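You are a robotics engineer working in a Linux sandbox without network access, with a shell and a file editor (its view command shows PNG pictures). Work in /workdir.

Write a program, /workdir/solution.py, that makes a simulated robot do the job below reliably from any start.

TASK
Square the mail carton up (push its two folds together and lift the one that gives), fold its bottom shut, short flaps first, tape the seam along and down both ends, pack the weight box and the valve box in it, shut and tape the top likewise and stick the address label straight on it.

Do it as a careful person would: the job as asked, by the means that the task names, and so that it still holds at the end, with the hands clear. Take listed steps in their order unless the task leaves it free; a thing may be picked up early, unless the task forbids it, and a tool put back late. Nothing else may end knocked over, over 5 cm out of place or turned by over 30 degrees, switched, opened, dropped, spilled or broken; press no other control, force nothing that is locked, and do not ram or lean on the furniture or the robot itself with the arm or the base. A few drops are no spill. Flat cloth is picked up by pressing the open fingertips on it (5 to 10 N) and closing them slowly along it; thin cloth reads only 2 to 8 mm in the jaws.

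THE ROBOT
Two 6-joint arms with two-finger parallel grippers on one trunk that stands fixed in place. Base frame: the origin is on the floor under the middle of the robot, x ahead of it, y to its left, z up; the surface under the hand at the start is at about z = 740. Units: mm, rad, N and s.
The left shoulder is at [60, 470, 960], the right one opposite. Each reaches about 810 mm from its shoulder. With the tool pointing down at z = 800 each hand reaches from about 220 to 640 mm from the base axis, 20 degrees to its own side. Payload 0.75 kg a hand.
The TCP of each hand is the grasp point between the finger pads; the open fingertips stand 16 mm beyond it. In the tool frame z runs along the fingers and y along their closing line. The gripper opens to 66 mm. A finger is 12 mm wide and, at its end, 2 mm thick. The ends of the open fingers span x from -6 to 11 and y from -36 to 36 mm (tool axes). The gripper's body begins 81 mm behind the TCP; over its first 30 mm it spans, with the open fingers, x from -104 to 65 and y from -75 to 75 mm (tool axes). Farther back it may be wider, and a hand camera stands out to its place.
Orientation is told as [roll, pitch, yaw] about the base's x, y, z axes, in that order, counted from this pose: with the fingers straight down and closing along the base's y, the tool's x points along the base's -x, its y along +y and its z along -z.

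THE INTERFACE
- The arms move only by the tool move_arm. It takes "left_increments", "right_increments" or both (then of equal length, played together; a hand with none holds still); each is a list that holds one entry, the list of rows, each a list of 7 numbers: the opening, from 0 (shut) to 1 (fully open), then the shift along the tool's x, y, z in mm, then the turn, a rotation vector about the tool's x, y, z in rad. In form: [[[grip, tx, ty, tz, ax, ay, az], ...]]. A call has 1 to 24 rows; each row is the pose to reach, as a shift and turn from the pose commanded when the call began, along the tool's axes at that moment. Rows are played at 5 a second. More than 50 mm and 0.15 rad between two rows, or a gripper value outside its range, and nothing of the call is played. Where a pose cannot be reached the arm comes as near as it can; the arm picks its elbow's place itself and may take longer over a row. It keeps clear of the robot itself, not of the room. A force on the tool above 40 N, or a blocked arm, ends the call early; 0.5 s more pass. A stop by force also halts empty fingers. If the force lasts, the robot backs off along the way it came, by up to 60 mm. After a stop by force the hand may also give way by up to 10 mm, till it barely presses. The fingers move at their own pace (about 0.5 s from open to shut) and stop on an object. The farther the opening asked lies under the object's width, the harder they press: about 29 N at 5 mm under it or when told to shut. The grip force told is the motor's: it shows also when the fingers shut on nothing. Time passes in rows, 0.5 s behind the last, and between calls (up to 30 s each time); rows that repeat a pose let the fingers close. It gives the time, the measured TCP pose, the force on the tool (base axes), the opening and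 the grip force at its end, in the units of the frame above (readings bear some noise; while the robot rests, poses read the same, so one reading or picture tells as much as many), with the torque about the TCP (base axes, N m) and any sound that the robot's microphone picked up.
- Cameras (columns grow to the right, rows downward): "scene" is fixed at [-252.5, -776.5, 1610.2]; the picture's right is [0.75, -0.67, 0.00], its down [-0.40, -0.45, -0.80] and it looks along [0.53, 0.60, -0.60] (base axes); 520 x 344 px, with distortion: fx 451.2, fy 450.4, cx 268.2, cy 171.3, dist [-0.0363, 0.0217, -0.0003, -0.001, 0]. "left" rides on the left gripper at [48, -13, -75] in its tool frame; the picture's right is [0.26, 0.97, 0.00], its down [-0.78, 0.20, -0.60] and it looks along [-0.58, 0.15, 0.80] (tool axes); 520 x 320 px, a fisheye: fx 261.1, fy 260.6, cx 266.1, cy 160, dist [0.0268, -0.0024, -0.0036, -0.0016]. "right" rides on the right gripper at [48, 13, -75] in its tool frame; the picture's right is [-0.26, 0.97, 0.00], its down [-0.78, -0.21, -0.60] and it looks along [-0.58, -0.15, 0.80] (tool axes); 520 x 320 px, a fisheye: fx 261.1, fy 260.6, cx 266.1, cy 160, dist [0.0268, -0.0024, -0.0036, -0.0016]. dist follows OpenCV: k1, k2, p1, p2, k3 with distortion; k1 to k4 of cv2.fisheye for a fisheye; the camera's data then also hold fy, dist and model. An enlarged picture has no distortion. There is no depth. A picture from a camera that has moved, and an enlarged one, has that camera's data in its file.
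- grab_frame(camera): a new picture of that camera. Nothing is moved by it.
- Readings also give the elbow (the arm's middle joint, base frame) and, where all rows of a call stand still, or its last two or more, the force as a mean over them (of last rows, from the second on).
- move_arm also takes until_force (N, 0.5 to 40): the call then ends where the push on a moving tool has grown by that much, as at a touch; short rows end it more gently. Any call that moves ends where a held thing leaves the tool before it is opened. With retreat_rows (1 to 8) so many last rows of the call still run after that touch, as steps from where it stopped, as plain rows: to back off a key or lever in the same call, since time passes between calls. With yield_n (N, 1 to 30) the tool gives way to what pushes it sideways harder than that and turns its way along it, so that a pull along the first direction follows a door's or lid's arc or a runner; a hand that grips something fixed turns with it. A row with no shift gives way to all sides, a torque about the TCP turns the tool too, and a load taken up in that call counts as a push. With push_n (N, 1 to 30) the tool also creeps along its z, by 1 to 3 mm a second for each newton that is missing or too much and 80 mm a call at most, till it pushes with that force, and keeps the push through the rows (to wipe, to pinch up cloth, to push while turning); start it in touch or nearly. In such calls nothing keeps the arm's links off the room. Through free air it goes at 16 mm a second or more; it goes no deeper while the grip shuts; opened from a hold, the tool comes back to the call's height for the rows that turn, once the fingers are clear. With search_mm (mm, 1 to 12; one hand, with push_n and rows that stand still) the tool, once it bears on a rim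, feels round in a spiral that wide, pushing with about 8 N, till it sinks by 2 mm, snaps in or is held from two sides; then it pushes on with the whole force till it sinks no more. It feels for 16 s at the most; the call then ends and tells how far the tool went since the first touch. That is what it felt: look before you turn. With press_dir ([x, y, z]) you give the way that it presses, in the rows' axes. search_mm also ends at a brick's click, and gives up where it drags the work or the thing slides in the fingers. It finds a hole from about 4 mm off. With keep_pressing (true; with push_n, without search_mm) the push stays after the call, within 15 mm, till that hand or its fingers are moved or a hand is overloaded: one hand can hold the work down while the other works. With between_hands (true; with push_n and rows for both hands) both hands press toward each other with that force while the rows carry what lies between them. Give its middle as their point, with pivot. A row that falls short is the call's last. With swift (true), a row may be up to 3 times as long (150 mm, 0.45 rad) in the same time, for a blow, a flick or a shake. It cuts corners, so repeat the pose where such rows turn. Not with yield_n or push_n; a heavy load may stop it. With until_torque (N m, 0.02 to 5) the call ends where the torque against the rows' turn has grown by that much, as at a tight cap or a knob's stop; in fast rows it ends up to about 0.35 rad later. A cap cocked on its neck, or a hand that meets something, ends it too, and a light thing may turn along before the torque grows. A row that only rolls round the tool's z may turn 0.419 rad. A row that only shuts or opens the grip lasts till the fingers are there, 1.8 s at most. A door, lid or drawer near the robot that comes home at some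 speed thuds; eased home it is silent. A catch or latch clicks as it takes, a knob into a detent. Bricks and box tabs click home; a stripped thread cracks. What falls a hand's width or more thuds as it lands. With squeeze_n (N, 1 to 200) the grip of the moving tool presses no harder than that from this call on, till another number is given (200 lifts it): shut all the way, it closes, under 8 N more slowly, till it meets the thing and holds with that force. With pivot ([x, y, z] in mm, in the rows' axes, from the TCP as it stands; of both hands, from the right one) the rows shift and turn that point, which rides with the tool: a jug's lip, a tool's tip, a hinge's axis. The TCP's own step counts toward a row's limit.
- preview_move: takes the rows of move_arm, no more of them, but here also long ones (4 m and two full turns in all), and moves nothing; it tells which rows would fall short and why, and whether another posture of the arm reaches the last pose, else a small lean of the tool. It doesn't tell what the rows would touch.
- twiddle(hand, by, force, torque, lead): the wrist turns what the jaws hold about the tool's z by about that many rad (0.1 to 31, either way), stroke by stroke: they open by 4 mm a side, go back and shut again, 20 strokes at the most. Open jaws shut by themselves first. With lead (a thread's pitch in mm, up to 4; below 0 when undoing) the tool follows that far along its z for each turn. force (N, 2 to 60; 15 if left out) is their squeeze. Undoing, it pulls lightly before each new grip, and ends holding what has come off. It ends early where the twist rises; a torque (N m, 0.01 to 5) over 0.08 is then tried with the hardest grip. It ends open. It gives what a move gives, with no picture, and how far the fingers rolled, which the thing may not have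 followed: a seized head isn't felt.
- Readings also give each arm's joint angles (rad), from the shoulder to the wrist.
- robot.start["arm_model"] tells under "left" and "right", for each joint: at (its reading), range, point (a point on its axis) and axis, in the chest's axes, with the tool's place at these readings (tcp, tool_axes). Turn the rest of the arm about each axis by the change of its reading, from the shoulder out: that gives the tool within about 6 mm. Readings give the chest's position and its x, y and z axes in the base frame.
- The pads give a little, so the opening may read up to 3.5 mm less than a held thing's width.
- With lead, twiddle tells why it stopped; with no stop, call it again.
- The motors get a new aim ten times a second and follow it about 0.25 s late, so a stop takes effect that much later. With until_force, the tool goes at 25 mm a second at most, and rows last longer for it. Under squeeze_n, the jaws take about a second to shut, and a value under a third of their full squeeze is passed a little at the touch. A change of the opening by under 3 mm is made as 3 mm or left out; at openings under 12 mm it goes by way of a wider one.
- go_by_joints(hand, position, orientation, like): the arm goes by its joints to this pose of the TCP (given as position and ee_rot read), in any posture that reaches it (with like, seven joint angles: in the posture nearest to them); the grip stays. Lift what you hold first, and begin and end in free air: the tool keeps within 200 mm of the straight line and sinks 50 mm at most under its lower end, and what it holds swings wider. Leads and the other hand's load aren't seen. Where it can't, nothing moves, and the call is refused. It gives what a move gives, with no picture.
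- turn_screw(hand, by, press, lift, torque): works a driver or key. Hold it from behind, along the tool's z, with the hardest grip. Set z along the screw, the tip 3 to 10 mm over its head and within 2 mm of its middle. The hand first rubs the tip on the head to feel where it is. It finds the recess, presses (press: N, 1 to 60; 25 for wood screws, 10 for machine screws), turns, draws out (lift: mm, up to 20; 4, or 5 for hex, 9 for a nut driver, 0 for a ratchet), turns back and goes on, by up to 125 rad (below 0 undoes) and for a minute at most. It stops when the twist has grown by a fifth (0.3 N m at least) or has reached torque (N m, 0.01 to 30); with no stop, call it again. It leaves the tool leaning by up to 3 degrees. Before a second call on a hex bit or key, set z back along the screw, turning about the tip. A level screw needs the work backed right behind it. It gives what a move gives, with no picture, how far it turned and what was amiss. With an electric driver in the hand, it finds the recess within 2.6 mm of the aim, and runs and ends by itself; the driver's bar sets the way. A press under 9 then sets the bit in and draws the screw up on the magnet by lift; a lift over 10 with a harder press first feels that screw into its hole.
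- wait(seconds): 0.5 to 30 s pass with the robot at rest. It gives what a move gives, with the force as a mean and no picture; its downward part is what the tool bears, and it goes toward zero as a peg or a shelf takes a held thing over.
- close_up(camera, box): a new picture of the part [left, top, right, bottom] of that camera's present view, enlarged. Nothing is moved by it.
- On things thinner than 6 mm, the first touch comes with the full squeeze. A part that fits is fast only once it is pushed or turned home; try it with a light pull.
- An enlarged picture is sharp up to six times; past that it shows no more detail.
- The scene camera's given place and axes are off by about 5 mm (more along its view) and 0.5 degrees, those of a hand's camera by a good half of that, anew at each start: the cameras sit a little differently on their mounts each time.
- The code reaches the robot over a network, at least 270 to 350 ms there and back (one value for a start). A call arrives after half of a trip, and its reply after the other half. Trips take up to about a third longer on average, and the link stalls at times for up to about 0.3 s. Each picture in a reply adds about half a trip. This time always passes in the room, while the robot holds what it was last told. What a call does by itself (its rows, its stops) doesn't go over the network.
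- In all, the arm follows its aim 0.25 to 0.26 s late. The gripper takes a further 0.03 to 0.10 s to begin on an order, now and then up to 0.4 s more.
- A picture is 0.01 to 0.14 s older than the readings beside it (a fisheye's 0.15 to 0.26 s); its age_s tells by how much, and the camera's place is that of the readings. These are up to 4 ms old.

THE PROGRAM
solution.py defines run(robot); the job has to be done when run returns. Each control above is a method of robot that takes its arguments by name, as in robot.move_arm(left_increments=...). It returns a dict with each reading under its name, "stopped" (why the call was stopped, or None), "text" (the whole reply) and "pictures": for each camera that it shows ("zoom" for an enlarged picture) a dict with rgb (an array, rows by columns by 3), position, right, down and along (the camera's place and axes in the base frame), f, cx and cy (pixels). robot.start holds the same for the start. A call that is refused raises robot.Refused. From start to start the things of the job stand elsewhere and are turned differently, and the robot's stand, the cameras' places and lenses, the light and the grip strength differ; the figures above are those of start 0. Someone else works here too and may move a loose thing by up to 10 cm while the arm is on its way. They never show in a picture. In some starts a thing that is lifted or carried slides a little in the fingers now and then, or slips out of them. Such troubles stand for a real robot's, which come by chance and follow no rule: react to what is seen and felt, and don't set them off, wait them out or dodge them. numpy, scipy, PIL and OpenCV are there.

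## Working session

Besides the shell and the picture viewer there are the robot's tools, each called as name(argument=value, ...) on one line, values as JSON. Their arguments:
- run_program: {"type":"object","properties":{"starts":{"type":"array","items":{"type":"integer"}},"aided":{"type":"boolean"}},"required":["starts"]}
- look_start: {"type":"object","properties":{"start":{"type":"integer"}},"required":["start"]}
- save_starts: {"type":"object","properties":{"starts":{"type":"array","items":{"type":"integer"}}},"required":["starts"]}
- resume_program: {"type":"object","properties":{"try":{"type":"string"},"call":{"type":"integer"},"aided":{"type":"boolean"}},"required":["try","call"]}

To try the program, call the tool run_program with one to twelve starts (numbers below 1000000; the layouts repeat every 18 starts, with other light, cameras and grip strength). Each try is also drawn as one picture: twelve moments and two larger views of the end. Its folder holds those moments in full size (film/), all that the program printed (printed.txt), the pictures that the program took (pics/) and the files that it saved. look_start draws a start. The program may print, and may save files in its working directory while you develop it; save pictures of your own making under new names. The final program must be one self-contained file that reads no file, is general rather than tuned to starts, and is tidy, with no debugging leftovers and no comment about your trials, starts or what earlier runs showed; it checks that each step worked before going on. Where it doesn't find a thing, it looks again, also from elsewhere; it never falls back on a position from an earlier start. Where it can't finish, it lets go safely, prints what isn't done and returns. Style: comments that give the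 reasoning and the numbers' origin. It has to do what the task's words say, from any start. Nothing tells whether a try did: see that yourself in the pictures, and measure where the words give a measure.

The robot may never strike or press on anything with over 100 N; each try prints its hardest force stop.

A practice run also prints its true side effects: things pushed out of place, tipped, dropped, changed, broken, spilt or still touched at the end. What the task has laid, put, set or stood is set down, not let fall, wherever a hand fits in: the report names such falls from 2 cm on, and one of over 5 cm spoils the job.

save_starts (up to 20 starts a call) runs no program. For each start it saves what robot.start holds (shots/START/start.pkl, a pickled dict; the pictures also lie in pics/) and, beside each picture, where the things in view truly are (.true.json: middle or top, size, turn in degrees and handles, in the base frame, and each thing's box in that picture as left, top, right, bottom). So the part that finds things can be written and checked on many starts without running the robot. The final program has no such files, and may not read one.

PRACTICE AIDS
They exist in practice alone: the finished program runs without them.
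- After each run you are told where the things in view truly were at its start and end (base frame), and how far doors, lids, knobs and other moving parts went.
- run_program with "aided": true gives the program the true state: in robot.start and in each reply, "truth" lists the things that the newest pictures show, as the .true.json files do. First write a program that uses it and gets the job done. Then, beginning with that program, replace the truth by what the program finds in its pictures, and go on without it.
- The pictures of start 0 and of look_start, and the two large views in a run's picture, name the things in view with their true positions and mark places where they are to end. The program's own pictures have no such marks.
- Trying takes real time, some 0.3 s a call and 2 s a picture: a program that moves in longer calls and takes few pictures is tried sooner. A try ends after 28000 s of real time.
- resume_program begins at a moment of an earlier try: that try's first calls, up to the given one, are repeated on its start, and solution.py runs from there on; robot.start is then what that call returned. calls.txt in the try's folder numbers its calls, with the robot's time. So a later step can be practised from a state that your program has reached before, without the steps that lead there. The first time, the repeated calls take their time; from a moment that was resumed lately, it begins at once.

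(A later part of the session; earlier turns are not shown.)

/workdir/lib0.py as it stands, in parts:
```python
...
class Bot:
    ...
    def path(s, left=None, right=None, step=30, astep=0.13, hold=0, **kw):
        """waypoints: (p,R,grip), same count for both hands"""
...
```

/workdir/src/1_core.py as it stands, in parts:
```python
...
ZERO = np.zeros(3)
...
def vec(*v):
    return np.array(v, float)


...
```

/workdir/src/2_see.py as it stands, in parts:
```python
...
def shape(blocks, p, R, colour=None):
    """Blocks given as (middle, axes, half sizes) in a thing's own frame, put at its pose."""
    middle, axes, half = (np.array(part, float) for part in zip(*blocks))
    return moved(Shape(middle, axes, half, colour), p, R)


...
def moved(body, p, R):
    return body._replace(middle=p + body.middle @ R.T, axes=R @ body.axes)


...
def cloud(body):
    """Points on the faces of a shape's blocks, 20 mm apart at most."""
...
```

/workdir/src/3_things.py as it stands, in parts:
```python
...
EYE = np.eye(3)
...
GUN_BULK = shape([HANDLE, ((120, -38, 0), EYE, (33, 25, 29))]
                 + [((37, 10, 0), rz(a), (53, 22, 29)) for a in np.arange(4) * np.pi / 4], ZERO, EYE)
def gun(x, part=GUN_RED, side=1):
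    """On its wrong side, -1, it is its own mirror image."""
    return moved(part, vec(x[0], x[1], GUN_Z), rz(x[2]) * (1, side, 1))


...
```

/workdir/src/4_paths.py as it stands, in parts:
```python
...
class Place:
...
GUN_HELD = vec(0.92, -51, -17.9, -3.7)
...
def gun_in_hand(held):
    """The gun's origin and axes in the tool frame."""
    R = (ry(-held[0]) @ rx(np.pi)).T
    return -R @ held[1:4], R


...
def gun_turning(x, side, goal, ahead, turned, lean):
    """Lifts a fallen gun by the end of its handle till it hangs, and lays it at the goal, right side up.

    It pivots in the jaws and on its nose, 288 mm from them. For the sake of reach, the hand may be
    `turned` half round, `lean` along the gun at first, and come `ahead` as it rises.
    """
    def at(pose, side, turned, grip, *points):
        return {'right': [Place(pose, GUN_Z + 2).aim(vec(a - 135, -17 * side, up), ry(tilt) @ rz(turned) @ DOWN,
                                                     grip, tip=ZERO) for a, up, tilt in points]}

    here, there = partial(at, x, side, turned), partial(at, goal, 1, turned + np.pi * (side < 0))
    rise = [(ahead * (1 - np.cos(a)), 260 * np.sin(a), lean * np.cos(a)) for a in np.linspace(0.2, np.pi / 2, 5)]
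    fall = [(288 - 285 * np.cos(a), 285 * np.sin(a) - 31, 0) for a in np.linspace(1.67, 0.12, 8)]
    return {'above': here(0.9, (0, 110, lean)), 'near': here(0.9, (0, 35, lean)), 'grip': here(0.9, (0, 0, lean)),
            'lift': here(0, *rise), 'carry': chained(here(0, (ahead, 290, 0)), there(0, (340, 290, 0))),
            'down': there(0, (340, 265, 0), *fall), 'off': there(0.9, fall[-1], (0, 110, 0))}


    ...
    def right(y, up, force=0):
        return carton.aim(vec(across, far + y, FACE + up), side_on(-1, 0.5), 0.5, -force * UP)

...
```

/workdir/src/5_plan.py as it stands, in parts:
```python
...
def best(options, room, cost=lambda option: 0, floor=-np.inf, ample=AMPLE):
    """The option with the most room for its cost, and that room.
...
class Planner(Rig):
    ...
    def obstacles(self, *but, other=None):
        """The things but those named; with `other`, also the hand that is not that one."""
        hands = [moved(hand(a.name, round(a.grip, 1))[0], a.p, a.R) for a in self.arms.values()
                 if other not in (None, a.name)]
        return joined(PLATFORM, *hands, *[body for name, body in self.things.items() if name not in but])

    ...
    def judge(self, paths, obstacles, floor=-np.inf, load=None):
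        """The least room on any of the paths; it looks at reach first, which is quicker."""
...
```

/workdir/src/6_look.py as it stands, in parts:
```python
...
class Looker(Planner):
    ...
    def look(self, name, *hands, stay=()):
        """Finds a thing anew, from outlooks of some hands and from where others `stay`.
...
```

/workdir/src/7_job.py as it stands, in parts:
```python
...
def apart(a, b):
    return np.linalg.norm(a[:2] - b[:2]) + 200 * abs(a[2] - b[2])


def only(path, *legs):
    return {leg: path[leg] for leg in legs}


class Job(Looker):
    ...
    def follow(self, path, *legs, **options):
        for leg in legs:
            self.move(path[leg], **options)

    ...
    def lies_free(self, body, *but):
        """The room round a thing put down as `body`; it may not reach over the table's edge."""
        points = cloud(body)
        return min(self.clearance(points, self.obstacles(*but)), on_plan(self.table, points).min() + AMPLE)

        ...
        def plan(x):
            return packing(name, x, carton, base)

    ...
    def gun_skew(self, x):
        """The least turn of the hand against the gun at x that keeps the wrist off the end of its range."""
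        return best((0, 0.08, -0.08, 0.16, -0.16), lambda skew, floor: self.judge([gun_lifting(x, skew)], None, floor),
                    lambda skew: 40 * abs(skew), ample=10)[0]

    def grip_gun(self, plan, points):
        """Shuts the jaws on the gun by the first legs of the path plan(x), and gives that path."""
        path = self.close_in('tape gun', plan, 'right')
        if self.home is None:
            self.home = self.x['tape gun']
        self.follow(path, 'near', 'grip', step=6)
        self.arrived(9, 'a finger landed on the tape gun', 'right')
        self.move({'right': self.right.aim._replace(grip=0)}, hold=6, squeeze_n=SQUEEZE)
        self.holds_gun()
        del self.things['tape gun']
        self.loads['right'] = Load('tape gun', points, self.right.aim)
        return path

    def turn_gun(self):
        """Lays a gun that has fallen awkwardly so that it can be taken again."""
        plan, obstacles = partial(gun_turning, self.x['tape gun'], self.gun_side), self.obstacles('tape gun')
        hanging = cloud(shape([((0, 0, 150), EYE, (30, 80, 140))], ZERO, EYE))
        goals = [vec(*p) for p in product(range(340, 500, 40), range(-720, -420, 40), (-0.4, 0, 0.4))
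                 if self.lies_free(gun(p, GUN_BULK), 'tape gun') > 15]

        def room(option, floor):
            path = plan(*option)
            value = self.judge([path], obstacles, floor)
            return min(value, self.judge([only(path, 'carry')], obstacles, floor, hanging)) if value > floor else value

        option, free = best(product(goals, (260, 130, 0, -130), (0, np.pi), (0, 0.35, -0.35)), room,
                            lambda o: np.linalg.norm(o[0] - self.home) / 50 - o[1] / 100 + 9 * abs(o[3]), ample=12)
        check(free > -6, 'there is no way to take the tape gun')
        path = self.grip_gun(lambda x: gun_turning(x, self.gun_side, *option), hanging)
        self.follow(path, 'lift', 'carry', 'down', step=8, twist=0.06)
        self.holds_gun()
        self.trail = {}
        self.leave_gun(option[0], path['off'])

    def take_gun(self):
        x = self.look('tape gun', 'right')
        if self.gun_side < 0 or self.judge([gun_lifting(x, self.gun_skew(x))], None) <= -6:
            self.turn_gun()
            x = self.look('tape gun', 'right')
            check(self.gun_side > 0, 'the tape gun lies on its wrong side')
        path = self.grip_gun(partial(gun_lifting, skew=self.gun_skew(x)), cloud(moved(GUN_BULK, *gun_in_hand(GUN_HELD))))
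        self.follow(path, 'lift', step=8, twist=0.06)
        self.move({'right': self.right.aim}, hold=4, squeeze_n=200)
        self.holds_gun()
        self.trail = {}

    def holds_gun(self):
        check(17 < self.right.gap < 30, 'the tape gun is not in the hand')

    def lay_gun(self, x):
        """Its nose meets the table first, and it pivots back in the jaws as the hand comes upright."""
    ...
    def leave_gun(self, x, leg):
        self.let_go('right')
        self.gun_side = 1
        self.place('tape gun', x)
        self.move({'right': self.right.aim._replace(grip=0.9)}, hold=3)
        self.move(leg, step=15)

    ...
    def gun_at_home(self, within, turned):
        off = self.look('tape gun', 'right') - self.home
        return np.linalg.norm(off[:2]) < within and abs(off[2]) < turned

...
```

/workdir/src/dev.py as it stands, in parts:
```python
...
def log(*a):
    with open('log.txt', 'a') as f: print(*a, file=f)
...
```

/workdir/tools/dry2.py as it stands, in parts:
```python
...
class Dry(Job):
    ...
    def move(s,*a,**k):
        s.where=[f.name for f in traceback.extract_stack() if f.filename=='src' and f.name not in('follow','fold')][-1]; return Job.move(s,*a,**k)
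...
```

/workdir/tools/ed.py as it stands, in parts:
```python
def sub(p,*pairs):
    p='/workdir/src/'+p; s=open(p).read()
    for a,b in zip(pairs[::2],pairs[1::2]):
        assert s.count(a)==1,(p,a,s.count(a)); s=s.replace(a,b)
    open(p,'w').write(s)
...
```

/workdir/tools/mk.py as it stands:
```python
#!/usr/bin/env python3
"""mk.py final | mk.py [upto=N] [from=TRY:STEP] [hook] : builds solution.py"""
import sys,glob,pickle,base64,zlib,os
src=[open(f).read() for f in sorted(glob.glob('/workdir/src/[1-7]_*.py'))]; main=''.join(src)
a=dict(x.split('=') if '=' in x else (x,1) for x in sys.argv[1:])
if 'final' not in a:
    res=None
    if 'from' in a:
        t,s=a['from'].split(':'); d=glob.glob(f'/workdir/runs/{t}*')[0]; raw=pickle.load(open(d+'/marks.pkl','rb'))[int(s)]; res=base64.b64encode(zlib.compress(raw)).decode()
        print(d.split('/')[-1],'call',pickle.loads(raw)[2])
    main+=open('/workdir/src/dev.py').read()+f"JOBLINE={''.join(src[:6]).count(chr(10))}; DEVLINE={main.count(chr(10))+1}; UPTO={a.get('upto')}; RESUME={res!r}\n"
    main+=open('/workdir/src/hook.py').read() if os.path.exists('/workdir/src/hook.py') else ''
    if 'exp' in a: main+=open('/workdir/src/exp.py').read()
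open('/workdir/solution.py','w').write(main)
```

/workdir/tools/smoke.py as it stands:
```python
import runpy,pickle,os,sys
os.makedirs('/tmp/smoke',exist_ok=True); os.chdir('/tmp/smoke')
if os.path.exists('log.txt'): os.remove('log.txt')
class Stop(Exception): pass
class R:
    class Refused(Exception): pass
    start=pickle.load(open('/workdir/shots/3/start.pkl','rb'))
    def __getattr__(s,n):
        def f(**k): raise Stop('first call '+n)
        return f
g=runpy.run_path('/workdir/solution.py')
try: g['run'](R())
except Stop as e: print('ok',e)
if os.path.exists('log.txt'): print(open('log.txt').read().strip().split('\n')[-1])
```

run_program(starts=[76,72,68,79], aided=true)

```text
start 76: the program ran to its end; ended at 300 s after 143 calls; force stops 0; side effects: none; picture: runs/091_start76/film.png
truly, at the start (base frame, mm): mail carton middle [490.0, -65.0, 742.0], turned -90.0 degrees; weight box middle [406.0, 116.0, 758.0], turned 19.0 degrees; mail carton inside top [445.0, -65.0, 828.0], turned -90.0 degrees; valve box middle [373.0, 236.0, 760.0], turned -99.0 degrees; address label middle [615.0, 180.0, 815.0], turned -90.0 degrees; mail carton left bottom flap middle [400.0, -30.0, 749.0], turned to 0.0 degrees (shut 90.0, open 0.0); mail carton front bottom flap middle [396.0, -65.0, 742.0], turned to 0.0 degrees (shut 90.0, open 0.0); mail carton back bottom flap middle [396.0, -235.0, 752.0], turned to 0.0 degrees (shut 90.0, open 0.0); mail carton left wall middle [490.0, -30.0, 749.0], turned to 2.0 degrees (shut 90.0, open 0.0); mail carton back wall middle [490.0, -235.0, 752.0], turned to 178.0 degrees (shut 90.0, open 0.0); mail carton left top flap middle [580.0, -30.0, 749.0], turned to 0.0 degrees (shut 90.0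, open 0.0); mail carton front top flap middle [584.0, -65.0, 742.0], turned to 0.0 degrees (shut 90.0, open 0.0); mail carton back top flap middle [584.0, -235.0, 752.0], turned to 0.0 degrees (shut 90.0, open 0.0); label feeder middle [641.0, 180.0, 777.0], turned -90.0 degrees
truly, at the end (base frame, mm): mail carton middle [482.0, -65.0, 742.0], turned -88.0 degrees; weight box middle [406.0, 116.0, 758.0], turned 19.0 degrees; mail carton inside top [437.0, -67.0, 828.0], turned -88.0 degrees; valve box middle [373.0, 236.0, 760.0], turned -99.0 degrees; address label middle [615.0, 180.0, 815.0], turned -90.0 degrees; mail carton right bottom flap middle [401.0, -274.0, 745.0], turned to -0.1 degrees (shut 90.0, open 0.0); red tape gun middle [657.0, -470.0, 769.0], turned 107.0 degrees; mail carton back bottom flap middle [395.0, -239.0, 752.0], turned to -0.2 degrees (shut 90.0, open 0.0)
truly, parts that move: mail carton left bottom flap turns from 90 (shut) to 0 (open) degrees: 0 at the start, 0 to 0 on the way, 0 at the end; mail carton front bottom flap turns from 90 (shut) to 0 (open) degrees: 0 at the start, 0 to 0.6 on the way, 0.6 at the end; mail carton back bottom flap turns from 90 (shut) to 0 (open) degrees: 0 at the start, -0.2 to 0 on the way, -0.2 at the end; mail carton left wall turns from 90 (shut) to 0 (open) degrees: 2 at the start, 2 to 2 on the way, 2 at the end; mail carton back wall turns from 90 (shut) to 0 (open) degrees: 178 at the start, 178 to 178 on the way, 178 at the end; mail carton left top flap turns from 90 (shut) to 0 (open) degrees: 0 at the start, -1.1 to 0 on the way, -1.1 at the end; mail carton front top flap turns from 90 (shut) to 0 (open) degrees: 0 at the start, 0 to 0.5 on the way, 0.5 at the end; mail carton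 back top flap turns from 90 (shut) to 0 (open) degrees: 0 at the start, 0 to 0 on the way, 0 at the end
Trouble: a place is out of reach.
Trouble: dropped on purpose.
Trouble: there is no way to take the tape gun.
Trouble: there is no way to take the tape gun.
Trouble: there is no way to take the tape gun.
Trouble: there is no way to take the tape gun.
Trouble: there is no way to take the tape gun.

start 72: the program ran to its end; ended at 359 s after 158 calls; force stops 1, the hardest at 41 N; side effects: mo gun is still touched; picture: runs/091_start72/film.png
truly, at the start (base frame, mm): mail carton middle [361.0, -46.0, 742.0], turned -85.0 degrees; weight box middle [398.0, 185.0, 758.0], turned 102.0 degrees; mail carton inside top [316.0, -50.0, 828.0], turned -85.0 degrees; valve box middle [276.0, 158.0, 760.0], turned -118.0 degrees; address label middle [548.0, 103.0, 815.0], turned -57.0 degrees; mail carton back wall middle [374.0, -216.0, 752.0], turned to 178.0 degrees (shut 90.0, open 0.0); mail carton back bottom flap middle [280.0, -223.0, 752.0], turned to 0.0 degrees (shut 90.0, open 0.0); mail carton front bottom flap middle [267.0, -54.0, 742.0], turned to 0.0 degrees (shut 90.0, open 0.0); mail carton left wall middle [358.0, -11.0, 749.0], turned to 2.0 degrees (shut 90.0, open 0.0); mail carton left bottom flap middle [268.0, -19.0, 749.0], turned to 0.0 degrees (shut 90.0, open 0.0); mail carton back top flap middle [468.0, -208.0, 752.0], turned to 0.0 degrees (shut 90.0, open 0.0); mail carton front top flap middle [454.0, -39.0, 742.0], turned to 0.0 degrees (shut 90.0, open 0.0); mail carton left top flap middle [447.0, -4.0, 749.0], turned to 0.0 degrees (shut 90.0, open 0.0); label feeder middle [570.0, 117.0, 777.0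], turned -57.0 degrees
truly, at the end (base frame, mm): mail carton middle [361.0, -46.0, 742.0], turned -85.0 degrees; weight box middle [398.0, 185.0, 758.0], turned 102.0 degrees; mail carton inside top [316.0, -50.0, 828.0], turned -85.0 degrees; valve box middle [276.0, 158.0, 760.0], turned -118.0 degrees; address label middle [548.0, 103.0, 815.0], turned -57.0 degrees; red tape gun middle [319.0, -567.0, 892.0], turned 121.0 degrees; mail carton right bottom flap middle [287.0, -258.0, 745.0], turned to -0.0 degrees (shut 90.0, open 0.0); mail carton right wall middle [377.0, -251.0, 745.0], turned to 2.0 degrees (shut 90.0, open 0.0); mail carton back bottom flap middle [280.0, -223.0, 752.0], turned to 0.0 degrees (shut 90.0, open 0.0)
truly, parts that move: mail carton back wall turns from 90 (shut) to 0 (open) degrees: 178 at the start, 178 to 178 on the way, 178 at the end; mail carton back bottom flap turns from 90 (shut) to 0 (open) degrees: 0 at the start, 0 to 0 on the way, 0 at the end; mail carton front bottom flap turns from 90 (shut) to 0 (open) degrees: 0 at the start, 0 to 0 on the way, 0 at the end; mail carton left wall turns from 90 (shut) to 0 (open) degrees: 2 at the start, 2 to 2 on the way, 2 at the end; mail carton left bottom flap turns from 90 (shut) to 0 (open) degrees: 0 at the start, 0 to 0 on the way, 0 at the end; mail carton back top flap turns from 90 (shut) to 0 (open) degrees: 0 at the start, 0 to 0 on the way, 0 at the end; mail carton front top flap turns from 90 (shut) to 0 (open) degrees: 0 at the start, 0 to 0 on the way, 0 at the end; mail carton left top flap turns from 90 (shut) to 0 (open) degrees: 0 at the start, 0 to 0 on the way, 0 at the end
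Trouble: a place is out of reach.
Trouble: dropped on purpose.
Trouble: the tape gun has moved.
Trouble: the tape gun is not in the hand.
Trouble: a hand is not free.
Trouble: a hand is not free.
Trouble: a hand is not free.

start 68: the program ran to its end; ended at 329 s after 158 calls; force stops 0; side effects: none; picture: runs/091_start68/film.png
truly, at the start (base frame, mm): weight box middle [413.0, 220.0, 758.0], turned -70.0 degrees; mail carton inside top [429.0, -77.0, 828.0], turned -88.0 degrees; valve box middle [265.0, 31.0, 760.0], turned -89.0 degrees; address label middle [541.0, 166.0, 815.0], turned -106.0 degrees; mail carton front bottom flap middle [380.0, -79.0, 742.0], turned to 0.0 degrees (shut 90.0, open 0.0); mail carton back bottom flap middle [387.0, -248.0, 752.0], turned to 0.0 degrees (shut 90.0, open 0.0); mail carton left bottom flap middle [382.0, -43.0, 749.0], turned to 0.0 degrees (shut 90.0, open 0.0); mail carton back wall middle [481.0, -245.0, 752.0], turned to 178.0 degrees (shut 90.0, open 0.0); mail carton left wall middle [472.0, -40.0, 749.0], turned to 2.0 degrees (shut 90.0, open 0.0); mail carton right bottom flap middle [393.0, -283.0, 745.0], turned to -0.0 degrees (shut 90.0, open 0.0); mail carton right wall middle [482.0, -280.0, 745.0], turned to 2.0 degrees (shut 90.0, open 0.0); mail carton front top flap middle [568.0, -71.0, 742.0], turned to 0.0 degrees (shut 90.0, open 0.0); mail carton left top flap middle [562.0, -36.0, 749.0], turned to 0.0 degrees (shut 90.0, open 0.0); mail carton back top flap middle [575.0, -241.0, 752.0], turned to 0.0 degrees (shut 90.0, open 0.0); mail carton right top flap middle [572.0, -276.0, 745.0], turned to -0.0 degrees (shut 90.0, open 0.0); red tape gun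 middle [481.0, -446.0, 769.0], turned -8.0 degrees
truly, at the end (base frame, mm): mail carton middle [474.0, -75.0, 742.0], turned -88.0 degrees; weight box middle [413.0, 220.0, 758.0], turned -70.0 degrees; mail carton inside top [429.0, -77.0, 828.0], turned -88.0 degrees; valve box middle [265.0, 31.0, 760.0], turned -89.0 degrees; address label middle [541.0, 166.0, 815.0], turned -106.0 degrees; red tape gun middle [630.0, -518.0, 769.0], turned 100.0 degrees; mail carton right bottom flap middle [393.0, -283.0, 745.0], turned to -0.0 degrees (shut 90.0, open 0.0); mail carton back bottom flap middle [387.0, -248.0, 752.0], turned to 0.0 degrees (shut 90.0, open 0.0); label feeder middle [566.0, 159.0, 777.0], turned -106.0 degrees
truly, parts that move: mail carton front bottom flap turns from 90 (shut) to 0 (open) degrees: 0 at the start, 0 to 0 on the way, 0 at the end; mail carton back bottom flap turns from 90 (shut) to 0 (open) degrees: 0 at the start, 0 to 0 on the way, 0 at the end; mail carton left bottom flap turns from 90 (shut) to 0 (open) degrees: 0 at the start, 0 to 0 on the way, 0 at the end; mail carton back wall turns from 90 (shut) to 0 (open) degrees: 178 at the start, 178 to 178 on the way, 178 at the end; mail carton left wall turns from 90 (shut) to 0 (open) degrees: 2 at the start, 2 to 2 on the way, 2 at the end; mail carton right bottom flap turns from 90 (shut) to 0 (open) degrees: -0 at the start, -0 to -0 on the way, -0 at the end; mail carton right wall turns from 90 (shut) to 0 (open) degrees: 2 at the start, 2 to 2 on the way, 2 at the end; mail carton front top flap turns from 90 (shut) to 0 (open) degrees: 0 at the start, 0 to 0 on the way, 0 at the end
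Trouble: a place is out of reach.
Trouble: an arm was stopped on its way.
Trouble: dropped on purpose.
Trouble: there is no way to take the tape gun.
Trouble: there is no way to take the tape gun.
Trouble: there is no way to take the tape gun.
Trouble: there is no way to take the tape gun.
Trouble: there is no way to take the tape gun.

start 79: the program ran to its end; ended at 303 s after 142 calls; force stops 0; side effects: none; picture: runs/091_start79/film.png
truly, at the start (base frame, mm): mail carton middle [413.0, -110.0, 742.0], turned -93.0 degrees; weight box middle [408.0, 106.0, 758.0], turned 16.0 degrees; mail carton inside top [369.0, -108.0, 828.0], turned -93.0 degrees; valve box middle [266.0, 86.0, 760.0], turned -86.0 degrees; address label middle [528.0, 152.0, 815.0], turned -94.0 degrees; mail carton front bottom flap middle [320.0, -105.0, 742.0], turned to 0.0 degrees (shut 90.0, open 0.0); mail carton left bottom flap middle [325.0, -70.0, 749.0], turned to 0.0 degrees (shut 90.0, open 0.0); mail carton back bottom flap middle [311.0, -275.0, 752.0], turned to 0.0 degrees (shut 90.0, open 0.0); mail carton left wall middle [415.0, -75.0, 749.0], turned to 2.0 degrees (shut 90.0, open 0.0); mail carton back wall middle [405.0, -280.0, 752.0], turned to 178.0 degrees (shut 90.0, open 0.0); mail carton left top flap middle [505.0, -79.0, 749.0], turned to 0.0 degrees (shut 90.0, open 0.0); mail carton front top flap middle [507.0, -115.0, 742.0], turned to 0.0 degrees (shut 90.0, open 0.0); mail carton back top flap middle [499.0, -284.0, 752.0], turned to 0.0 degrees (shut 90.0, open 0.0); label feeder middle [554.0, 150.0, 777.0], turned -94.0 degrees
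truly, at the end (base frame, mm): mail carton middle [396.0, -89.0, 742.0], turned -85.0 degrees; weight box middle [408.0, 106.0, 758.0], turned 16.0 degrees; mail carton inside top [352.0, -94.0, 829.0], turned -85.0 degrees; valve box middle [266.0, 86.0, 760.0], turned -86.0 degrees; address label middle [528.0, 152.0, 815.0], turned -94.0 degrees; mail carton right bottom flap middle [326.0, -302.0, 745.0], turned to 0.2 degrees (shut 90.0, open 0.0); mail carton right wall middle [415.0, -294.0, 745.0], turned to 2.0 degrees (shut 90.0, open 0.0); mail carton back bottom flap middle [318.0, -267.0, 752.0], turned to 0.0 degrees (shut 90.0, open 0.0); mail carton back wall middle [412.0, -259.0, 752.0], turned to 178.0 degrees (shut 90.0, open 0.0); red tape gun middle [684.0, -635.0, 769.0], turned 112.0 degrees; label feeder middle [554.0, 150.0, 777.0], turned -94.0 degrees
truly, parts that move: mail carton front bottom flap turns from 90 (shut) to 0 (open) degrees: 0 at the start, 0 to 0.1 on the way, 0.1 at the end; mail carton left bottom flap turns from 90 (shut) to 0 (open) degrees: 0 at the start, 0 to 0.1 on the way, 0.1 at the end; mail carton back bottom flap turns from 90 (shut) to 0 (open) degrees: 0 at the start, 0 to 0 on the way, 0 at the end; mail carton left wall turns from 90 (shut) to 0 (open) degrees: 2 at the start, 2 to 2 on the way, 2 at the end; mail carton back wall turns from 90 (shut) to 0 (open) degrees: 178 at the start, 178 to 178 on the way, 178 at the end; mail carton left top flap turns from 90 (shut) to 0 (open) degrees: 0 at the start, 0 to 0 on the way, 0 at the end; mail carton front top flap turns from 90 (shut) to 0 (open) degrees: 0 at the start, 0 to 0 on the way, -0 at the end; mail carton back top flap turns from 90 (shut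) to 0 (open) degrees: 0 at the start, 0 to 0.5 on the way, 0.5 at the end
Trouble: a place is out of reach.
Trouble: dropped on purpose.
Trouble: there is no way to take the tape gun.
Trouble: there is no way to take the tape gun.
Trouble: there is no way to take the tape gun.
Trouble: there is no way to take the tape gun.
Trouble: there is no way to take the tape gun.
```

```bash
cd /workdir; for s in 76 68 79; do echo == $s; grep -E "^@|=====" runs/091_start$s/log.txt | grep -v "@ cal" | cut -c1-130 | awk '!/look/ || !seen[substr($0,1,20)]++' | head -14; done; echo; sed -n '/===== 4/,$p' runs/091_start72/log.txt | grep -v -E "grab:|clos:" | cut -c1-150 | head -50
```

```text
== 76
===== 0 s cpu 0
===== 1 flip cpu 9
@ look tape gun [461 -502 32] err [-2.6 4.3 21.8] n122 w0.02 s0.5 |
@ TROUBLE a place is out of reach ['grip_gun:361', 'close_in:44', 'approach:-219', 'check:-1583'] 
===== 2 back cpu 9
@ look tape gun [469 -542 10] err [4.7 -35.8 -0.2] n172 w0.01 s0.6 |
@ look tape gun [462 -500 28] err [-2.3 6.1 19.3] n140 w0.01 s0.5 |
@ home True
===== 3 drop cpu 11
@ look tape gun [467 -544 7] err [2.8 -37.6 -2.3] n156 w0.01 s0.6 |
@ TROUBLE dropped on purpose [] 
===== 4 back cpu 13
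@ look tape gun [606 -416 -23] err [-51.1 54.4 50. ] n43 w0.05 s3.5 |
@ look tape gun [669 -506 -75] err [11.7 -35.6 -1.7] n21 w0.20 s1.6 |
== 68
===== 0 s cpu 0
===== 1 flip cpu 9
@ look tape gun [480 -444 12] err [-0.9 1.9 19.6] n216 w0.02 s0.4 |
@ TROUBLE a place is out of reach ['grip_gun:361', 'close_in:44', 'approach:-219', 'check:-1583'] 
===== 2 back cpu 9
@ look tape gun [474 -484 -8] err [-7.4 -38.5 -0.1] n183 w0.00 s0.6 |
@ look tape gun [471 -485 -8] err [-10. -38.8 -0.2] n165 w0.00 s0.6 |
@ TROUBLE an arm was stopped on its way ['take_gun:400', 'follow:31', 'move:-1311', 'play:-1349', 'go_on:-1343'] 
@ look tape gun [476 -444 9] err [-1. 3.8 18.1] n225 w0.02 s0.4 |
@ look tape gun [470 -485 -9] err [-7.2 -37.5 0. ] n151 w0.00 s0.5 |
@ look tape gun [468 -486 -9] err [-9. -38.3 -0.1] n171 w0.00 s0.6 |
@ look tape gun [479 -452 19] err [-1.6 -1.8 27. ] n206 w0.04 s0.4 |
@ home True
===== 3 drop cpu 13
== 79
===== 0 s cpu 0
===== 1 flip cpu 9
@ look tape gun [411 -540 44] err [-7.9 6.1 20.8] n162 w0.02 s0.4 |
@ TROUBLE a place is out of reach ['grip_gun:361', 'close_in:44', 'approach:-219', 'check:-1583'] 
===== 2 back cpu 9
@ look tape gun [427 -579 23] err [8.5 -33. -0.3] n163 w0.00 s0.6 |
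@ look tape gun [410 -539 44] err [-7.9 5.1 21.7] n167 w0.03 s0.4 |
@ home True
===== 3 drop cpu 12
@ look tape gun [425 -578 22] err [7.2 -34.1 -0.1] n173 w0.00 s0.5 |
@ TROUBLE dropped on purpose [] 
===== 4 back cpu 13
@ look tape gun [628 -581 -24] err [-55.8 54. 44.2] n128 w0.10 s3.6 |
@ look tape gun [696 -653 -65] unseen n43 w0.04 s1.5 |

===== 4 back cpu 13
104 229 attempt:671/take_gun:394 r[338 -458 943] e[0 -2 0] F[1 -1 3] g65.9 | C[361, -46, 742] y5 t0 bb0 bt0 rb-0 rt-0
@ look tape gun [507 -610 -45] err [34.2 -24.8 -9.1] n50 w0.48 s1.4 |
107 233 grip_gun:361/close_in:44 r[511 -611 883] e[-1 0 2] F[-10 3 -1] g59.0 | C[361, -46, 742] y5 t0 bt0 rb-0
@ look tape gun [460 -588 144] err [-11.8 -1.3 0.4] n153 w0.00 s0.7 |
@ TROUBLE the tape gun has moved ['take_gun:399', 'grip_gun:361', 'close_in:45', 'glance:-46'] 
110 236 recover:655/back_out:620 r[511 -612 895] e[0 0 2] F[1 0 -3] g59.0
111 237 recover:655/back_out:620 l[329 416 1051] e[0 0 -4] F[0 -1 -5] g65.9
112 238 recover:664/rest:39 l[329 414 1045] e[0 0 -4] F[1 0 3] g65.9
113 241 recover:664/rest:39 r[326 -563 1052] e[0 0 2] F[6 -2 2] g65.9 | C[361, -46, 742] y5 t0
114 243 attempt:671/take_gun:394 r[367 -600 938] e[-1 1 4] F[1 0 4] g65.9 | C[361, -46, 742] y5 t0 bb0 bt0
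@ look tape gun [471 -592 122] err [-0.3 -1.9 -20.6] n81 w0.06 s0.6 |
117 250 grip_gun:361/close_in:44 r[561 -692 882] e[-1 1 1] F[-13 6 -1] g59.0 | C[361, -46, 742] y5 t0
@ look tape gun [470 -592 126] err [-0.4 0.1 -17.4] n102 w0.09 s0.6 |
120 254 close_in:46/follow:31 r[562 -693 809] e[0 0 3] F[4 -1 3] g59.0
121 255 grip_gun:361/close_in:47 r[561 -693 804] e[-1 1 -2] F[-3 1 1] g59.0
122 256 grip_gun:361/close_in:47 r[562 -694 808] e[1 0 2] F[4 -3 -4] g59.0
123 257 grip_gun:361/close_in:47 r[561 -694 807] e[0 0 1] F[-11 5 1] g59.0
@ look tape gun [471 -598 120] err [1.1 -4.1 -23.3] n61 w0.08 s1.0 |
126 260 grip_gun:364/follow:31 r[560 -696 807] e[0 1 1] F[-13 6 1] g59.0
127 262 grip_gun:364/follow:31 r[560 -696 771] e[0 1 0] F[4 -2 3] g59.0
128 266 turn_gun:387/grip_gun:366 r[559 -696 768] e[-1 1 -3] F[-2 1 2] g22.3
129 271 turn_gun:388/follow:31 r[511 -658 930] e[-1 0 -3] F[12 -5 -2] g22.0
130 277 turn_gun:388/follow:31 r[395 -568 1019] e[-1 -1 -3] F[9 -4 2] g22.0 | C[361, -46, 742] y5 t0 bb0 bt0 rb-0 rt-0
131 279 turn_gun:388/follow:31 r[356 -536 1029] e[-1 -1 -2] F[8 -2 0] g22.0
132 285 turn_gun:388/follow:31 r[513 -536 1056] e[-2 0 -5] F[-14 2 -10] g22.0 | C[361, -46, 742] y5 t0 bt0 rt-0
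133 287 turn_gun:388/follow:31 r[560 -537 1057] e[-3 -1 -4] F[-17 1 -12] g22.0 | C[361, -46, 742] y5 t0 rt-0
134 293 turn_gun:388/follow:31 r[426 -479 1013] e[0 -1 5] F[9 -1 5] g27.7 | C[361, -46, 742] y5 t0 bb0 bt0 rb-0 rt-0
135 299 turn_gun:388/follow:31 r[294 -423 894] e[2 -2 2] F[2 0 4] g38.9 | C[361, -46, 742] y5 t0 bb0 bt0 fb0 ft0 lb0 lw2 rb-0 rt-0
136 303 turn_gun:388/follow:31 r[256 -404 772] e[2 2 -2] F[0 -1 2] g35.6
@ TROUBLE the tape gun is not in the hand ['take_gun:396', 'turn_gun:389', 'holds_gun:406', 'check:-1583'] 
137 309 attempt:675/recover:650 r[322 -436 933] e[-2 -2 -2] F[-8 0 -4] g25.6 | C[361, -46, 742] y5 t0 bb0 bt0 fb0 rb-0 rt-0
138 315 attempt:675/recover:650 r[473 -500 1019] e[-2 -1 -2] F[-10 1 -7] g22.7 | C[361, -46, 742] y5 t0 bb0 bt0 rb-0 rt-0
139 320 attempt:675/recover:650 r[506 -537 1055] e[-1 -1 -6] F[15 0 0] g22.0 | C[361, -46, 742] y5 t0 bt0 rt-0
140 326 attempt:675/recover:650 r[361 -540 1032] e[-1 -1 2] F[-7 3 1] g23.0 | C[361, -46, 742] y5 t0 bb0 bt0 rb-0 rt-0
141 332 attempt:675/recover:650 r[488 -642 968] e[-1 -2 1] F[-7 4 3] g37.4 | C[361, -46, 742] y5 t0
142 336 attempt:675/recover:650 r[568 -678 931] e[0 0 0] F[6 -1 5] g51.1 STOPPED stopped in row 19 (right hand): the force on the tool passed its limi
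143 338 recover:655/back_out:620 r[563 -681 943] e[-4 -3 2] F[1 -2 -2] g43.9
144 339 recover:655/back_out:620 l[328 414 1054] e[-1 0 -1] F[-1 1 -5] g65.9
145 340 recover:664/rest:39 l[330 415 1049] e[1 0 0] F[0 2 4] g65.9
146 345 recover:664/rest:39 r[326 -560 1049] e[0 3 -2] F[8 -3 -2] g22.0 | C[361, -46, 742] y5 t0 bb0 rb-0
@ TROUBLE a hand is not free ['check:-1583'] 
147 347 recover:655/back_out:620 r[326 -556 1057] e[-1 4 -2] F[-6 2 -8] g22.0 | C[361, -46, 742] y5 t0 rb-0
148 348 recover:655/back_out:620 l[330 414 1057] e[0 0 -2] F[-7 2 -5] g65.9
149 349 recover:664/rest:39 l[329 414 1049] e[0 0 0] F[7 0 4] g65.9
150 350 recover:664/rest:39 r[326 -561 1049] e[-1 2 -2] F[9 -1 0] g22.0 | C[361, -46, 742] y5 t0 bb0 rb-0
@ TROUBLE a hand is not free ['check:-1583'] 
151 351 recover:655/back_out:620 r[324 -559 1057] e[-1 2 -1] F[-6 1 -10] g22.0 | C[361, -46, 742] y5 t0 rb-0
152 352 recover:655/back_out:620 l[329 414 1059] e[0 0 0] F[-3 1 -6] g65.9
153 353 recover:664/rest:39 l[330 414 1051] e[1 -1 1] F[6 -2 3] g65.9
```

```bash
cd /workdir; sed -n 20,28p src/hook.py | cut -c1-240; python3 - <<'E'
import sys; sys.path.insert(0,'tools')
from ed import *
sub('4_paths.py','''    `turned` half round, `lean` along the gun at first, and come `ahead` as it rises.
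''','''    `turned` half round, `lean` along the gun at first, and come `ahead` as it rises. It tilts the gun
    before setting it down, or the gun would stand on its roller and roll away sideways.
''','''    fall = [(288 - 285 * np.cos(a), 285 * np.sin(a) - 31, 0) for a in np.linspace(1.67, 0.12, 8)]
''','''    fall = [(300 * (1 - np.cos(a)), 290 * np.sin(a) - 31, -0.25 * a) for a in np.linspace(1.4, 0.12, 7)]
''','''there(0, (340, 290, 0))),
            'down': there(0, (340, 265, 0), *fall),''','''there(0, (290, 290, -0.35))),
            'down': there(0, *fall),''')
sub('7_job.py','''        self.follow(path, 'lift', 'carry', 'down', step=8, twist=0.06)
        self.holds_gun()
        self.trail = {}
        self.leave_gun(option[0], path['off'])
''','''        self.x['tape gun'] = option[0]
        self.follow(path, 'carry', 'down', step=8, twist=0.06)
        self.leave_gun(option[0], path['off'])
''','''    def grip_gun(self, plan, points):
        """Shuts the jaws on the gun by the first legs of the path plan(x), and gives that path."""''','''    def lift_gun(self, plan, points):
        """Lifts the gun by the first legs of the path plan(x), gripping lightly while it pivots; gives that path."""''',
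'''self.right.aim)
        return path

    def turn_gun''','''self.right.aim)
        self.follow(path, 'lift', step=8, twist=0.06)
        self.move({'right': self.right.aim}, hold=4, squeeze_n=200)
        self.holds_gun()
        self.trail = {}
        return path

    def turn_gun''','path = self.grip_gun(lambda x: gun_turning','path = self.lift_gun(lambda x: gun_turning',
'''        path = self.grip_gun(partial(gun_lifting, skew=self.gun_skew(x)), cloud(moved(GUN_BULK, *gun_in_hand(GUN_HELD))))
        self.follow(path, 'lift', step=8, twist=0.06)
        self.move({'right': self.right.aim}, hold=4, squeeze_n=200)
        self.holds_gun()
        self.trail = {}
''','''        self.lift_gun(partial(gun_lifting, skew=self.gun_skew(x)), cloud(moved(GUN_BULK, *gun_in_hand(GUN_HELD))))
''')
E
cat > src/exp.py <<'E'
def EXP(job,spy):
    def flip(want):
        if job.tries: return
        x=job.look('tape gun','right'); first=lambda x,o:only(gun_turning(x,1,x,*o),'above','near','grip','lift')
        G=[vec(a,b,c) for a,b,c in product((420,470,520),(-540,-600,-680),want+np.arange(-2,3)*.2)]
        def p2(g,o):
            q=gun_turning(x,-1,g,*o); return {'carry':q['carry'],'down':q['down'],'off':q['off']}
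        (g,o),r=best(product(G,product((260,130,0),(0,np.pi),(0,))),lambda c,f:min(job.judge([{**first(x,c[1]),**p2(*c)}],job.obstacles('tape gun'),f),job.lies_free(gun(c[0],GUN_BULK),'tape gun')-20),lambda c:apart(c[0],vec(500,-540,want))/30)
        log('@ flip to',g,o,r)
        job.lift_gun(lambda x:first(x,o),cloud(shape([((0, 0, 150), EYE, (30, 80, 140))], ZERO, EYE)))
        job.follow(p2(g,o),'carry','down',step=8,twist=.06); job.leave_gun(g,p2(g,o)['off'])
    def back():
        job.take_gun(); job.lay_gun(job.home); log('@ home',job.gun_at_home(40,.4))
    job.steps=lambda:[('s',job.survey),('flip',partial(flip,2.1)),('back',back),('flip',partial(flip,.5)),('back',back)]
E
```

```text
            finally:
                spy.flush()
                try: after(r,*a,**k)
                except Exception as e: log('HOOKERR',n,repr(e))
        setattr(job,n,g)
    def looked(r,name,*h,**k):
        f=last[0]
        if f: log(' '.join(f"@ look {name} {np.r_[f.x[:2],D(f.x[2:])].round().astype(int)} {tdiff(spy,job,name,f.x)} n{f.points} w{f.wrong:.2f} s{max(f.sigma[:2]):.1f} | {spy.ct() if name=='carton' else ''}".split()).replace('[ ','['))
    wrap('locate',looked)
```

```bash
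cd /workdir; sed -i '26s/f=last\[0\]/f=r/' src/hook.py; python3 tools/mk.py exp && python3 tools/smoke.py | tail -2
```

```text
Trouble: first call move_arm.
===== END
```

run_program(starts=[76,72,79], aided=true)

```text
start 76: the program ran to its end; ended at 484 s after 199 calls; force stops 0; side effects: none; picture: runs/092_start76/film.png
truly, at the start (base frame, mm): mail carton middle [490.0, -65.0, 742.0], turned -90.0 degrees; weight box middle [406.0, 116.0, 758.0], turned 19.0 degrees; mail carton inside top [445.0, -65.0, 828.0], turned -90.0 degrees; valve box middle [373.0, 236.0, 760.0], turned -99.0 degrees; address label middle [615.0, 180.0, 815.0], turned -90.0 degrees; mail carton left bottom flap middle [400.0, -30.0, 749.0], turned to 0.0 degrees (shut 90.0, open 0.0); mail carton front bottom flap middle [396.0, -65.0, 742.0], turned to 0.0 degrees (shut 90.0, open 0.0); mail carton back bottom flap middle [396.0, -235.0, 752.0], turned to 0.0 degrees (shut 90.0, open 0.0); mail carton left wall middle [490.0, -30.0, 749.0], turned to 2.0 degrees (shut 90.0, open 0.0); mail carton back wall middle [490.0, -235.0, 752.0], turned to 178.0 degrees (shut 90.0, open 0.0); mail carton left top flap middle [580.0, -30.0, 749.0], turned to 0.0 degrees (shut 90.0, open 0.0); mail carton front top flap middle [584.0, -65.0, 742.0], turned to 0.0 degrees (shut 90.0, open 0.0); mail carton back top flap middle [584.0, -235.0, 752.0], turned to 0.0 degrees (shut 90.0, open 0.0); label feeder middle [641.0, 180.0, 777.0], turned -90.0 degrees
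truly, at the end (base frame, mm): mail carton middle [490.0, -65.0, 742.0], turned -90.0 degrees; weight box middle [406.0, 116.0, 758.0], turned 19.0 degrees; mail carton inside top [445.0, -65.0, 828.0], turned -90.0 degrees; valve box middle [373.0, 236.0, 760.0], turned -99.0 degrees; address label middle [615.0, 180.0, 815.0], turned -90.0 degrees; red tape gun middle [468.0, -507.0, 769.0], turned 9.0 degrees; mail carton right bottom flap middle [400.0, -270.0, 745.0], turned to -0.0 degrees (shut 90.0, open 0.0); mail carton back bottom flap middle [396.0, -235.0, 752.0], turned to 0.0 degrees (shut 90.0, open 0.0); mail carton back wall middle [490.0, -235.0, 752.0], turned to 178.0 degrees (shut 90.0, open 0.0); mail carton back top flap middle [584.0, -235.0, 752.0], turned to 0.0 degrees (shut 90.0, open 0.0)
truly, parts that move: mail carton left bottom flap turns from 90 (shut) to 0 (open) degrees: 0 at the start, 0 to 0 on the way, 0 at the end; mail carton front bottom flap turns from 90 (shut) to 0 (open) degrees: 0 at the start, 0 to 0 on the way, 0 at the end; mail carton back bottom flap turns from 90 (shut) to 0 (open) degrees: 0 at the start, 0 to 0 on the way, 0 at the end; mail carton left wall turns from 90 (shut) to 0 (open) degrees: 2 at the start, 2 to 2 on the way, 2 at the end; mail carton back wall turns from 90 (shut) to 0 (open) degrees: 178 at the start, 178 to 178 on the way, 178 at the end; mail carton left top flap turns from 90 (shut) to 0 (open) degrees: 0 at the start, 0 to 0 on the way, 0 at the end; mail carton front top flap turns from 90 (shut) to 0 (open) degrees: 0 at the start, 0 to 0 on the way, 0 at the end; mail carton back top flap turns from 90 (shut) to 0 (open) degrees: 0 at the start, 0 to 0 on the way, 0 at the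 end
Trouble: the tape gun is not to be seen.

start 72: the program ran to its end; ended at 478 s after 189 calls; force stops 0; side effects: none; picture: runs/092_start72/film.png
truly, at the start (base frame, mm): mail carton middle [361.0, -46.0, 742.0], turned -85.0 degrees; weight box middle [398.0, 185.0, 758.0], turned 102.0 degrees; mail carton inside top [316.0, -50.0, 828.0], turned -85.0 degrees; valve box middle [276.0, 158.0, 760.0], turned -118.0 degrees; address label middle [548.0, 103.0, 815.0], turned -57.0 degrees; mail carton back wall middle [374.0, -216.0, 752.0], turned to 178.0 degrees (shut 90.0, open 0.0); mail carton back bottom flap middle [280.0, -223.0, 752.0], turned to 0.0 degrees (shut 90.0, open 0.0); mail carton front bottom flap middle [267.0, -54.0, 742.0], turned to 0.0 degrees (shut 90.0, open 0.0); mail carton left wall middle [358.0, -11.0, 749.0], turned to 2.0 degrees (shut 90.0, open 0.0); mail carton left bottom flap middle [268.0, -19.0, 749.0], turned to 0.0 degrees (shut 90.0, open 0.0); mail carton back top flap middle [468.0, -208.0, 752.0], turned to 0.0 degrees (shut 90.0, open 0.0); mail carton front top flap middle [454.0, -39.0, 742.0], turned to 0.0 degrees (shut 90.0, open 0.0); mail carton left top flap middle [447.0, -4.0, 749.0], turned to 0.0 degrees (shut 90.0, open 0.0); label feeder middle [570.0, 117.0, 777.0], turned -57.0 degrees
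truly, at the end (base frame, mm): mail carton middle [361.0, -46.0, 742.0], turned -85.0 degrees; weight box middle [398.0, 185.0, 758.0], turned 102.0 degrees; mail carton inside top [316.0, -50.0, 828.0], turned -85.0 degrees; valve box middle [276.0, 158.0, 760.0], turned -118.0 degrees; address label middle [548.0, 103.0, 815.0], turned -57.0 degrees; red tape gun middle [458.0, -498.0, 769.0], turned 23.0 degrees; mail carton right bottom flap middle [287.0, -258.0, 745.0], turned to -0.0 degrees (shut 90.0, open 0.0); mail carton right wall middle [377.0, -251.0, 745.0], turned to 2.0 degrees (shut 90.0, open 0.0); mail carton back bottom flap middle [280.0, -223.0, 752.0], turned to 0.0 degrees (shut 90.0, open 0.0); mail carton back wall middle [374.0, -216.0, 752.0], turned to 178.0 degrees (shut 90.0, open 0.0); mail carton back top flap middle [468.0, -208.0, 752.0], turned to 0.0 degrees (shut 90.0, open 0.0)
truly, parts that move: mail carton back wall turns from 90 (shut) to 0 (open) degrees: 178 at the start, 178 to 178 on the way, 178 at the end; mail carton back bottom flap turns from 90 (shut) to 0 (open) degrees: 0 at the start, 0 to 0 on the way, 0 at the end; mail carton front bottom flap turns from 90 (shut) to 0 (open) degrees: 0 at the start, 0 to 0 on the way, 0 at the end; mail carton left wall turns from 90 (shut) to 0 (open) degrees: 2 at the start, 2 to 2 on the way, 2 at the end; mail carton left bottom flap turns from 90 (shut) to 0 (open) degrees: 0 at the start, 0 to 0 on the way, 0 at the end; mail carton back top flap turns from 90 (shut) to 0 (open) degrees: 0 at the start, 0 to 0 on the way, 0 at the end; mail carton front top flap turns from 90 (shut) to 0 (open) degrees: 0 at the start, 0 to 0 on the way, 0 at the end; mail carton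 left top flap turns from 90 (shut) to 0 (open) degrees: 0 at the start, 0 to 0 on the way, 0 at the end

start 79: the program ran to its end; ended at 502 s after 199 calls; force stops 1, the hardest at 40 N; side effects: none; picture: runs/092_start79/film.png
truly, at the start (base frame, mm): mail carton middle [413.0, -110.0, 742.0], turned -93.0 degrees; weight box middle [408.0, 106.0, 758.0], turned 16.0 degrees; mail carton inside top [369.0, -108.0, 828.0], turned -93.0 degrees; valve box middle [266.0, 86.0, 760.0], turned -86.0 degrees; address label middle [528.0, 152.0, 815.0], turned -94.0 degrees; mail carton front bottom flap middle [320.0, -105.0, 742.0], turned to 0.0 degrees (shut 90.0, open 0.0); mail carton left bottom flap middle [325.0, -70.0, 749.0], turned to 0.0 degrees (shut 90.0, open 0.0); mail carton back bottom flap middle [311.0, -275.0, 752.0], turned to 0.0 degrees (shut 90.0, open 0.0); mail carton left wall middle [415.0, -75.0, 749.0], turned to 2.0 degrees (shut 90.0, open 0.0); mail carton back wall middle [405.0, -280.0, 752.0], turned to 178.0 degrees (shut 90.0, open 0.0); mail carton left top flap middle [505.0, -79.0, 749.0], turned to 0.0 degrees (shut 90.0, open 0.0); mail carton front top flap middle [507.0, -115.0, 742.0], turned to 0.0 degrees (shut 90.0, open 0.0); mail carton back top flap middle [499.0, -284.0, 752.0], turned to 0.0 degrees (shut 90.0, open 0.0); label feeder middle [554.0, 150.0, 777.0], turned -94.0 degrees
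truly, at the end (base frame, mm): mail carton middle [413.0, -110.0, 742.0], turned -93.0 degrees; weight box middle [408.0, 106.0, 758.0], turned 16.0 degrees; mail carton inside top [369.0, -108.0, 828.0], turned -93.0 degrees; valve box middle [266.0, 86.0, 760.0], turned -86.0 degrees; address label middle [528.0, 152.0, 815.0], turned -94.0 degrees; red tape gun middle [420.0, -545.0, 769.0], turned 23.0 degrees; mail carton right bottom flap middle [313.0, -310.0, 745.0], turned to -0.0 degrees (shut 90.0, open 0.0); mail carton back bottom flap middle [311.0, -275.0, 752.0], turned to 0.0 degrees (shut 90.0, open 0.0); mail carton right wall middle [403.0, -315.0, 745.0], turned to 2.0 degrees (shut 90.0, open 0.0); mail carton back wall middle [405.0, -280.0, 752.0], turned to 178.0 degrees (shut 90.0, open 0.0); mail carton back top flap middle [499.0, -284.0, 752.0], turned to 0.0 degrees (shut 90.0, open 0.0); mail carton front bottom flap middle [320.0, -105.0, 742.0], turned to 0.0 degrees (shut 90.0, open 0.0); label feeder middle [554.0, 150.0, 777.0], turned -94.0 degrees
truly, parts that move: mail carton front bottom flap turns from 90 (shut) to 0 (open) degrees: 0 at the start, 0 to 0 on the way, 0 at the end; mail carton left bottom flap turns from 90 (shut) to 0 (open) degrees: 0 at the start, 0 to 0 on the way, 0 at the end; mail carton back bottom flap turns from 90 (shut) to 0 (open) degrees: 0 at the start, 0 to 0 on the way, 0 at the end; mail carton left wall turns from 90 (shut) to 0 (open) degrees: 2 at the start, 2 to 2 on the way, 2 at the end; mail carton back wall turns from 90 (shut) to 0 (open) degrees: 178 at the start, 178 to 178 on the way, 178 at the end; mail carton left top flap turns from 90 (shut) to 0 (open) degrees: 0 at the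 start, 0 to 0 on the way, 0 at the end; mail carton front top flap turns from 90 (shut) to 0 (open) degrees: 0 at the start, 0 to 0 on the way, 0 at the end; mail carton back top flap turns from 90 (shut) to 0 (open) degrees: 0 at the start, 0 to 0 on the way, 0 at the end
Trouble: an arm was stopped on its way.
```

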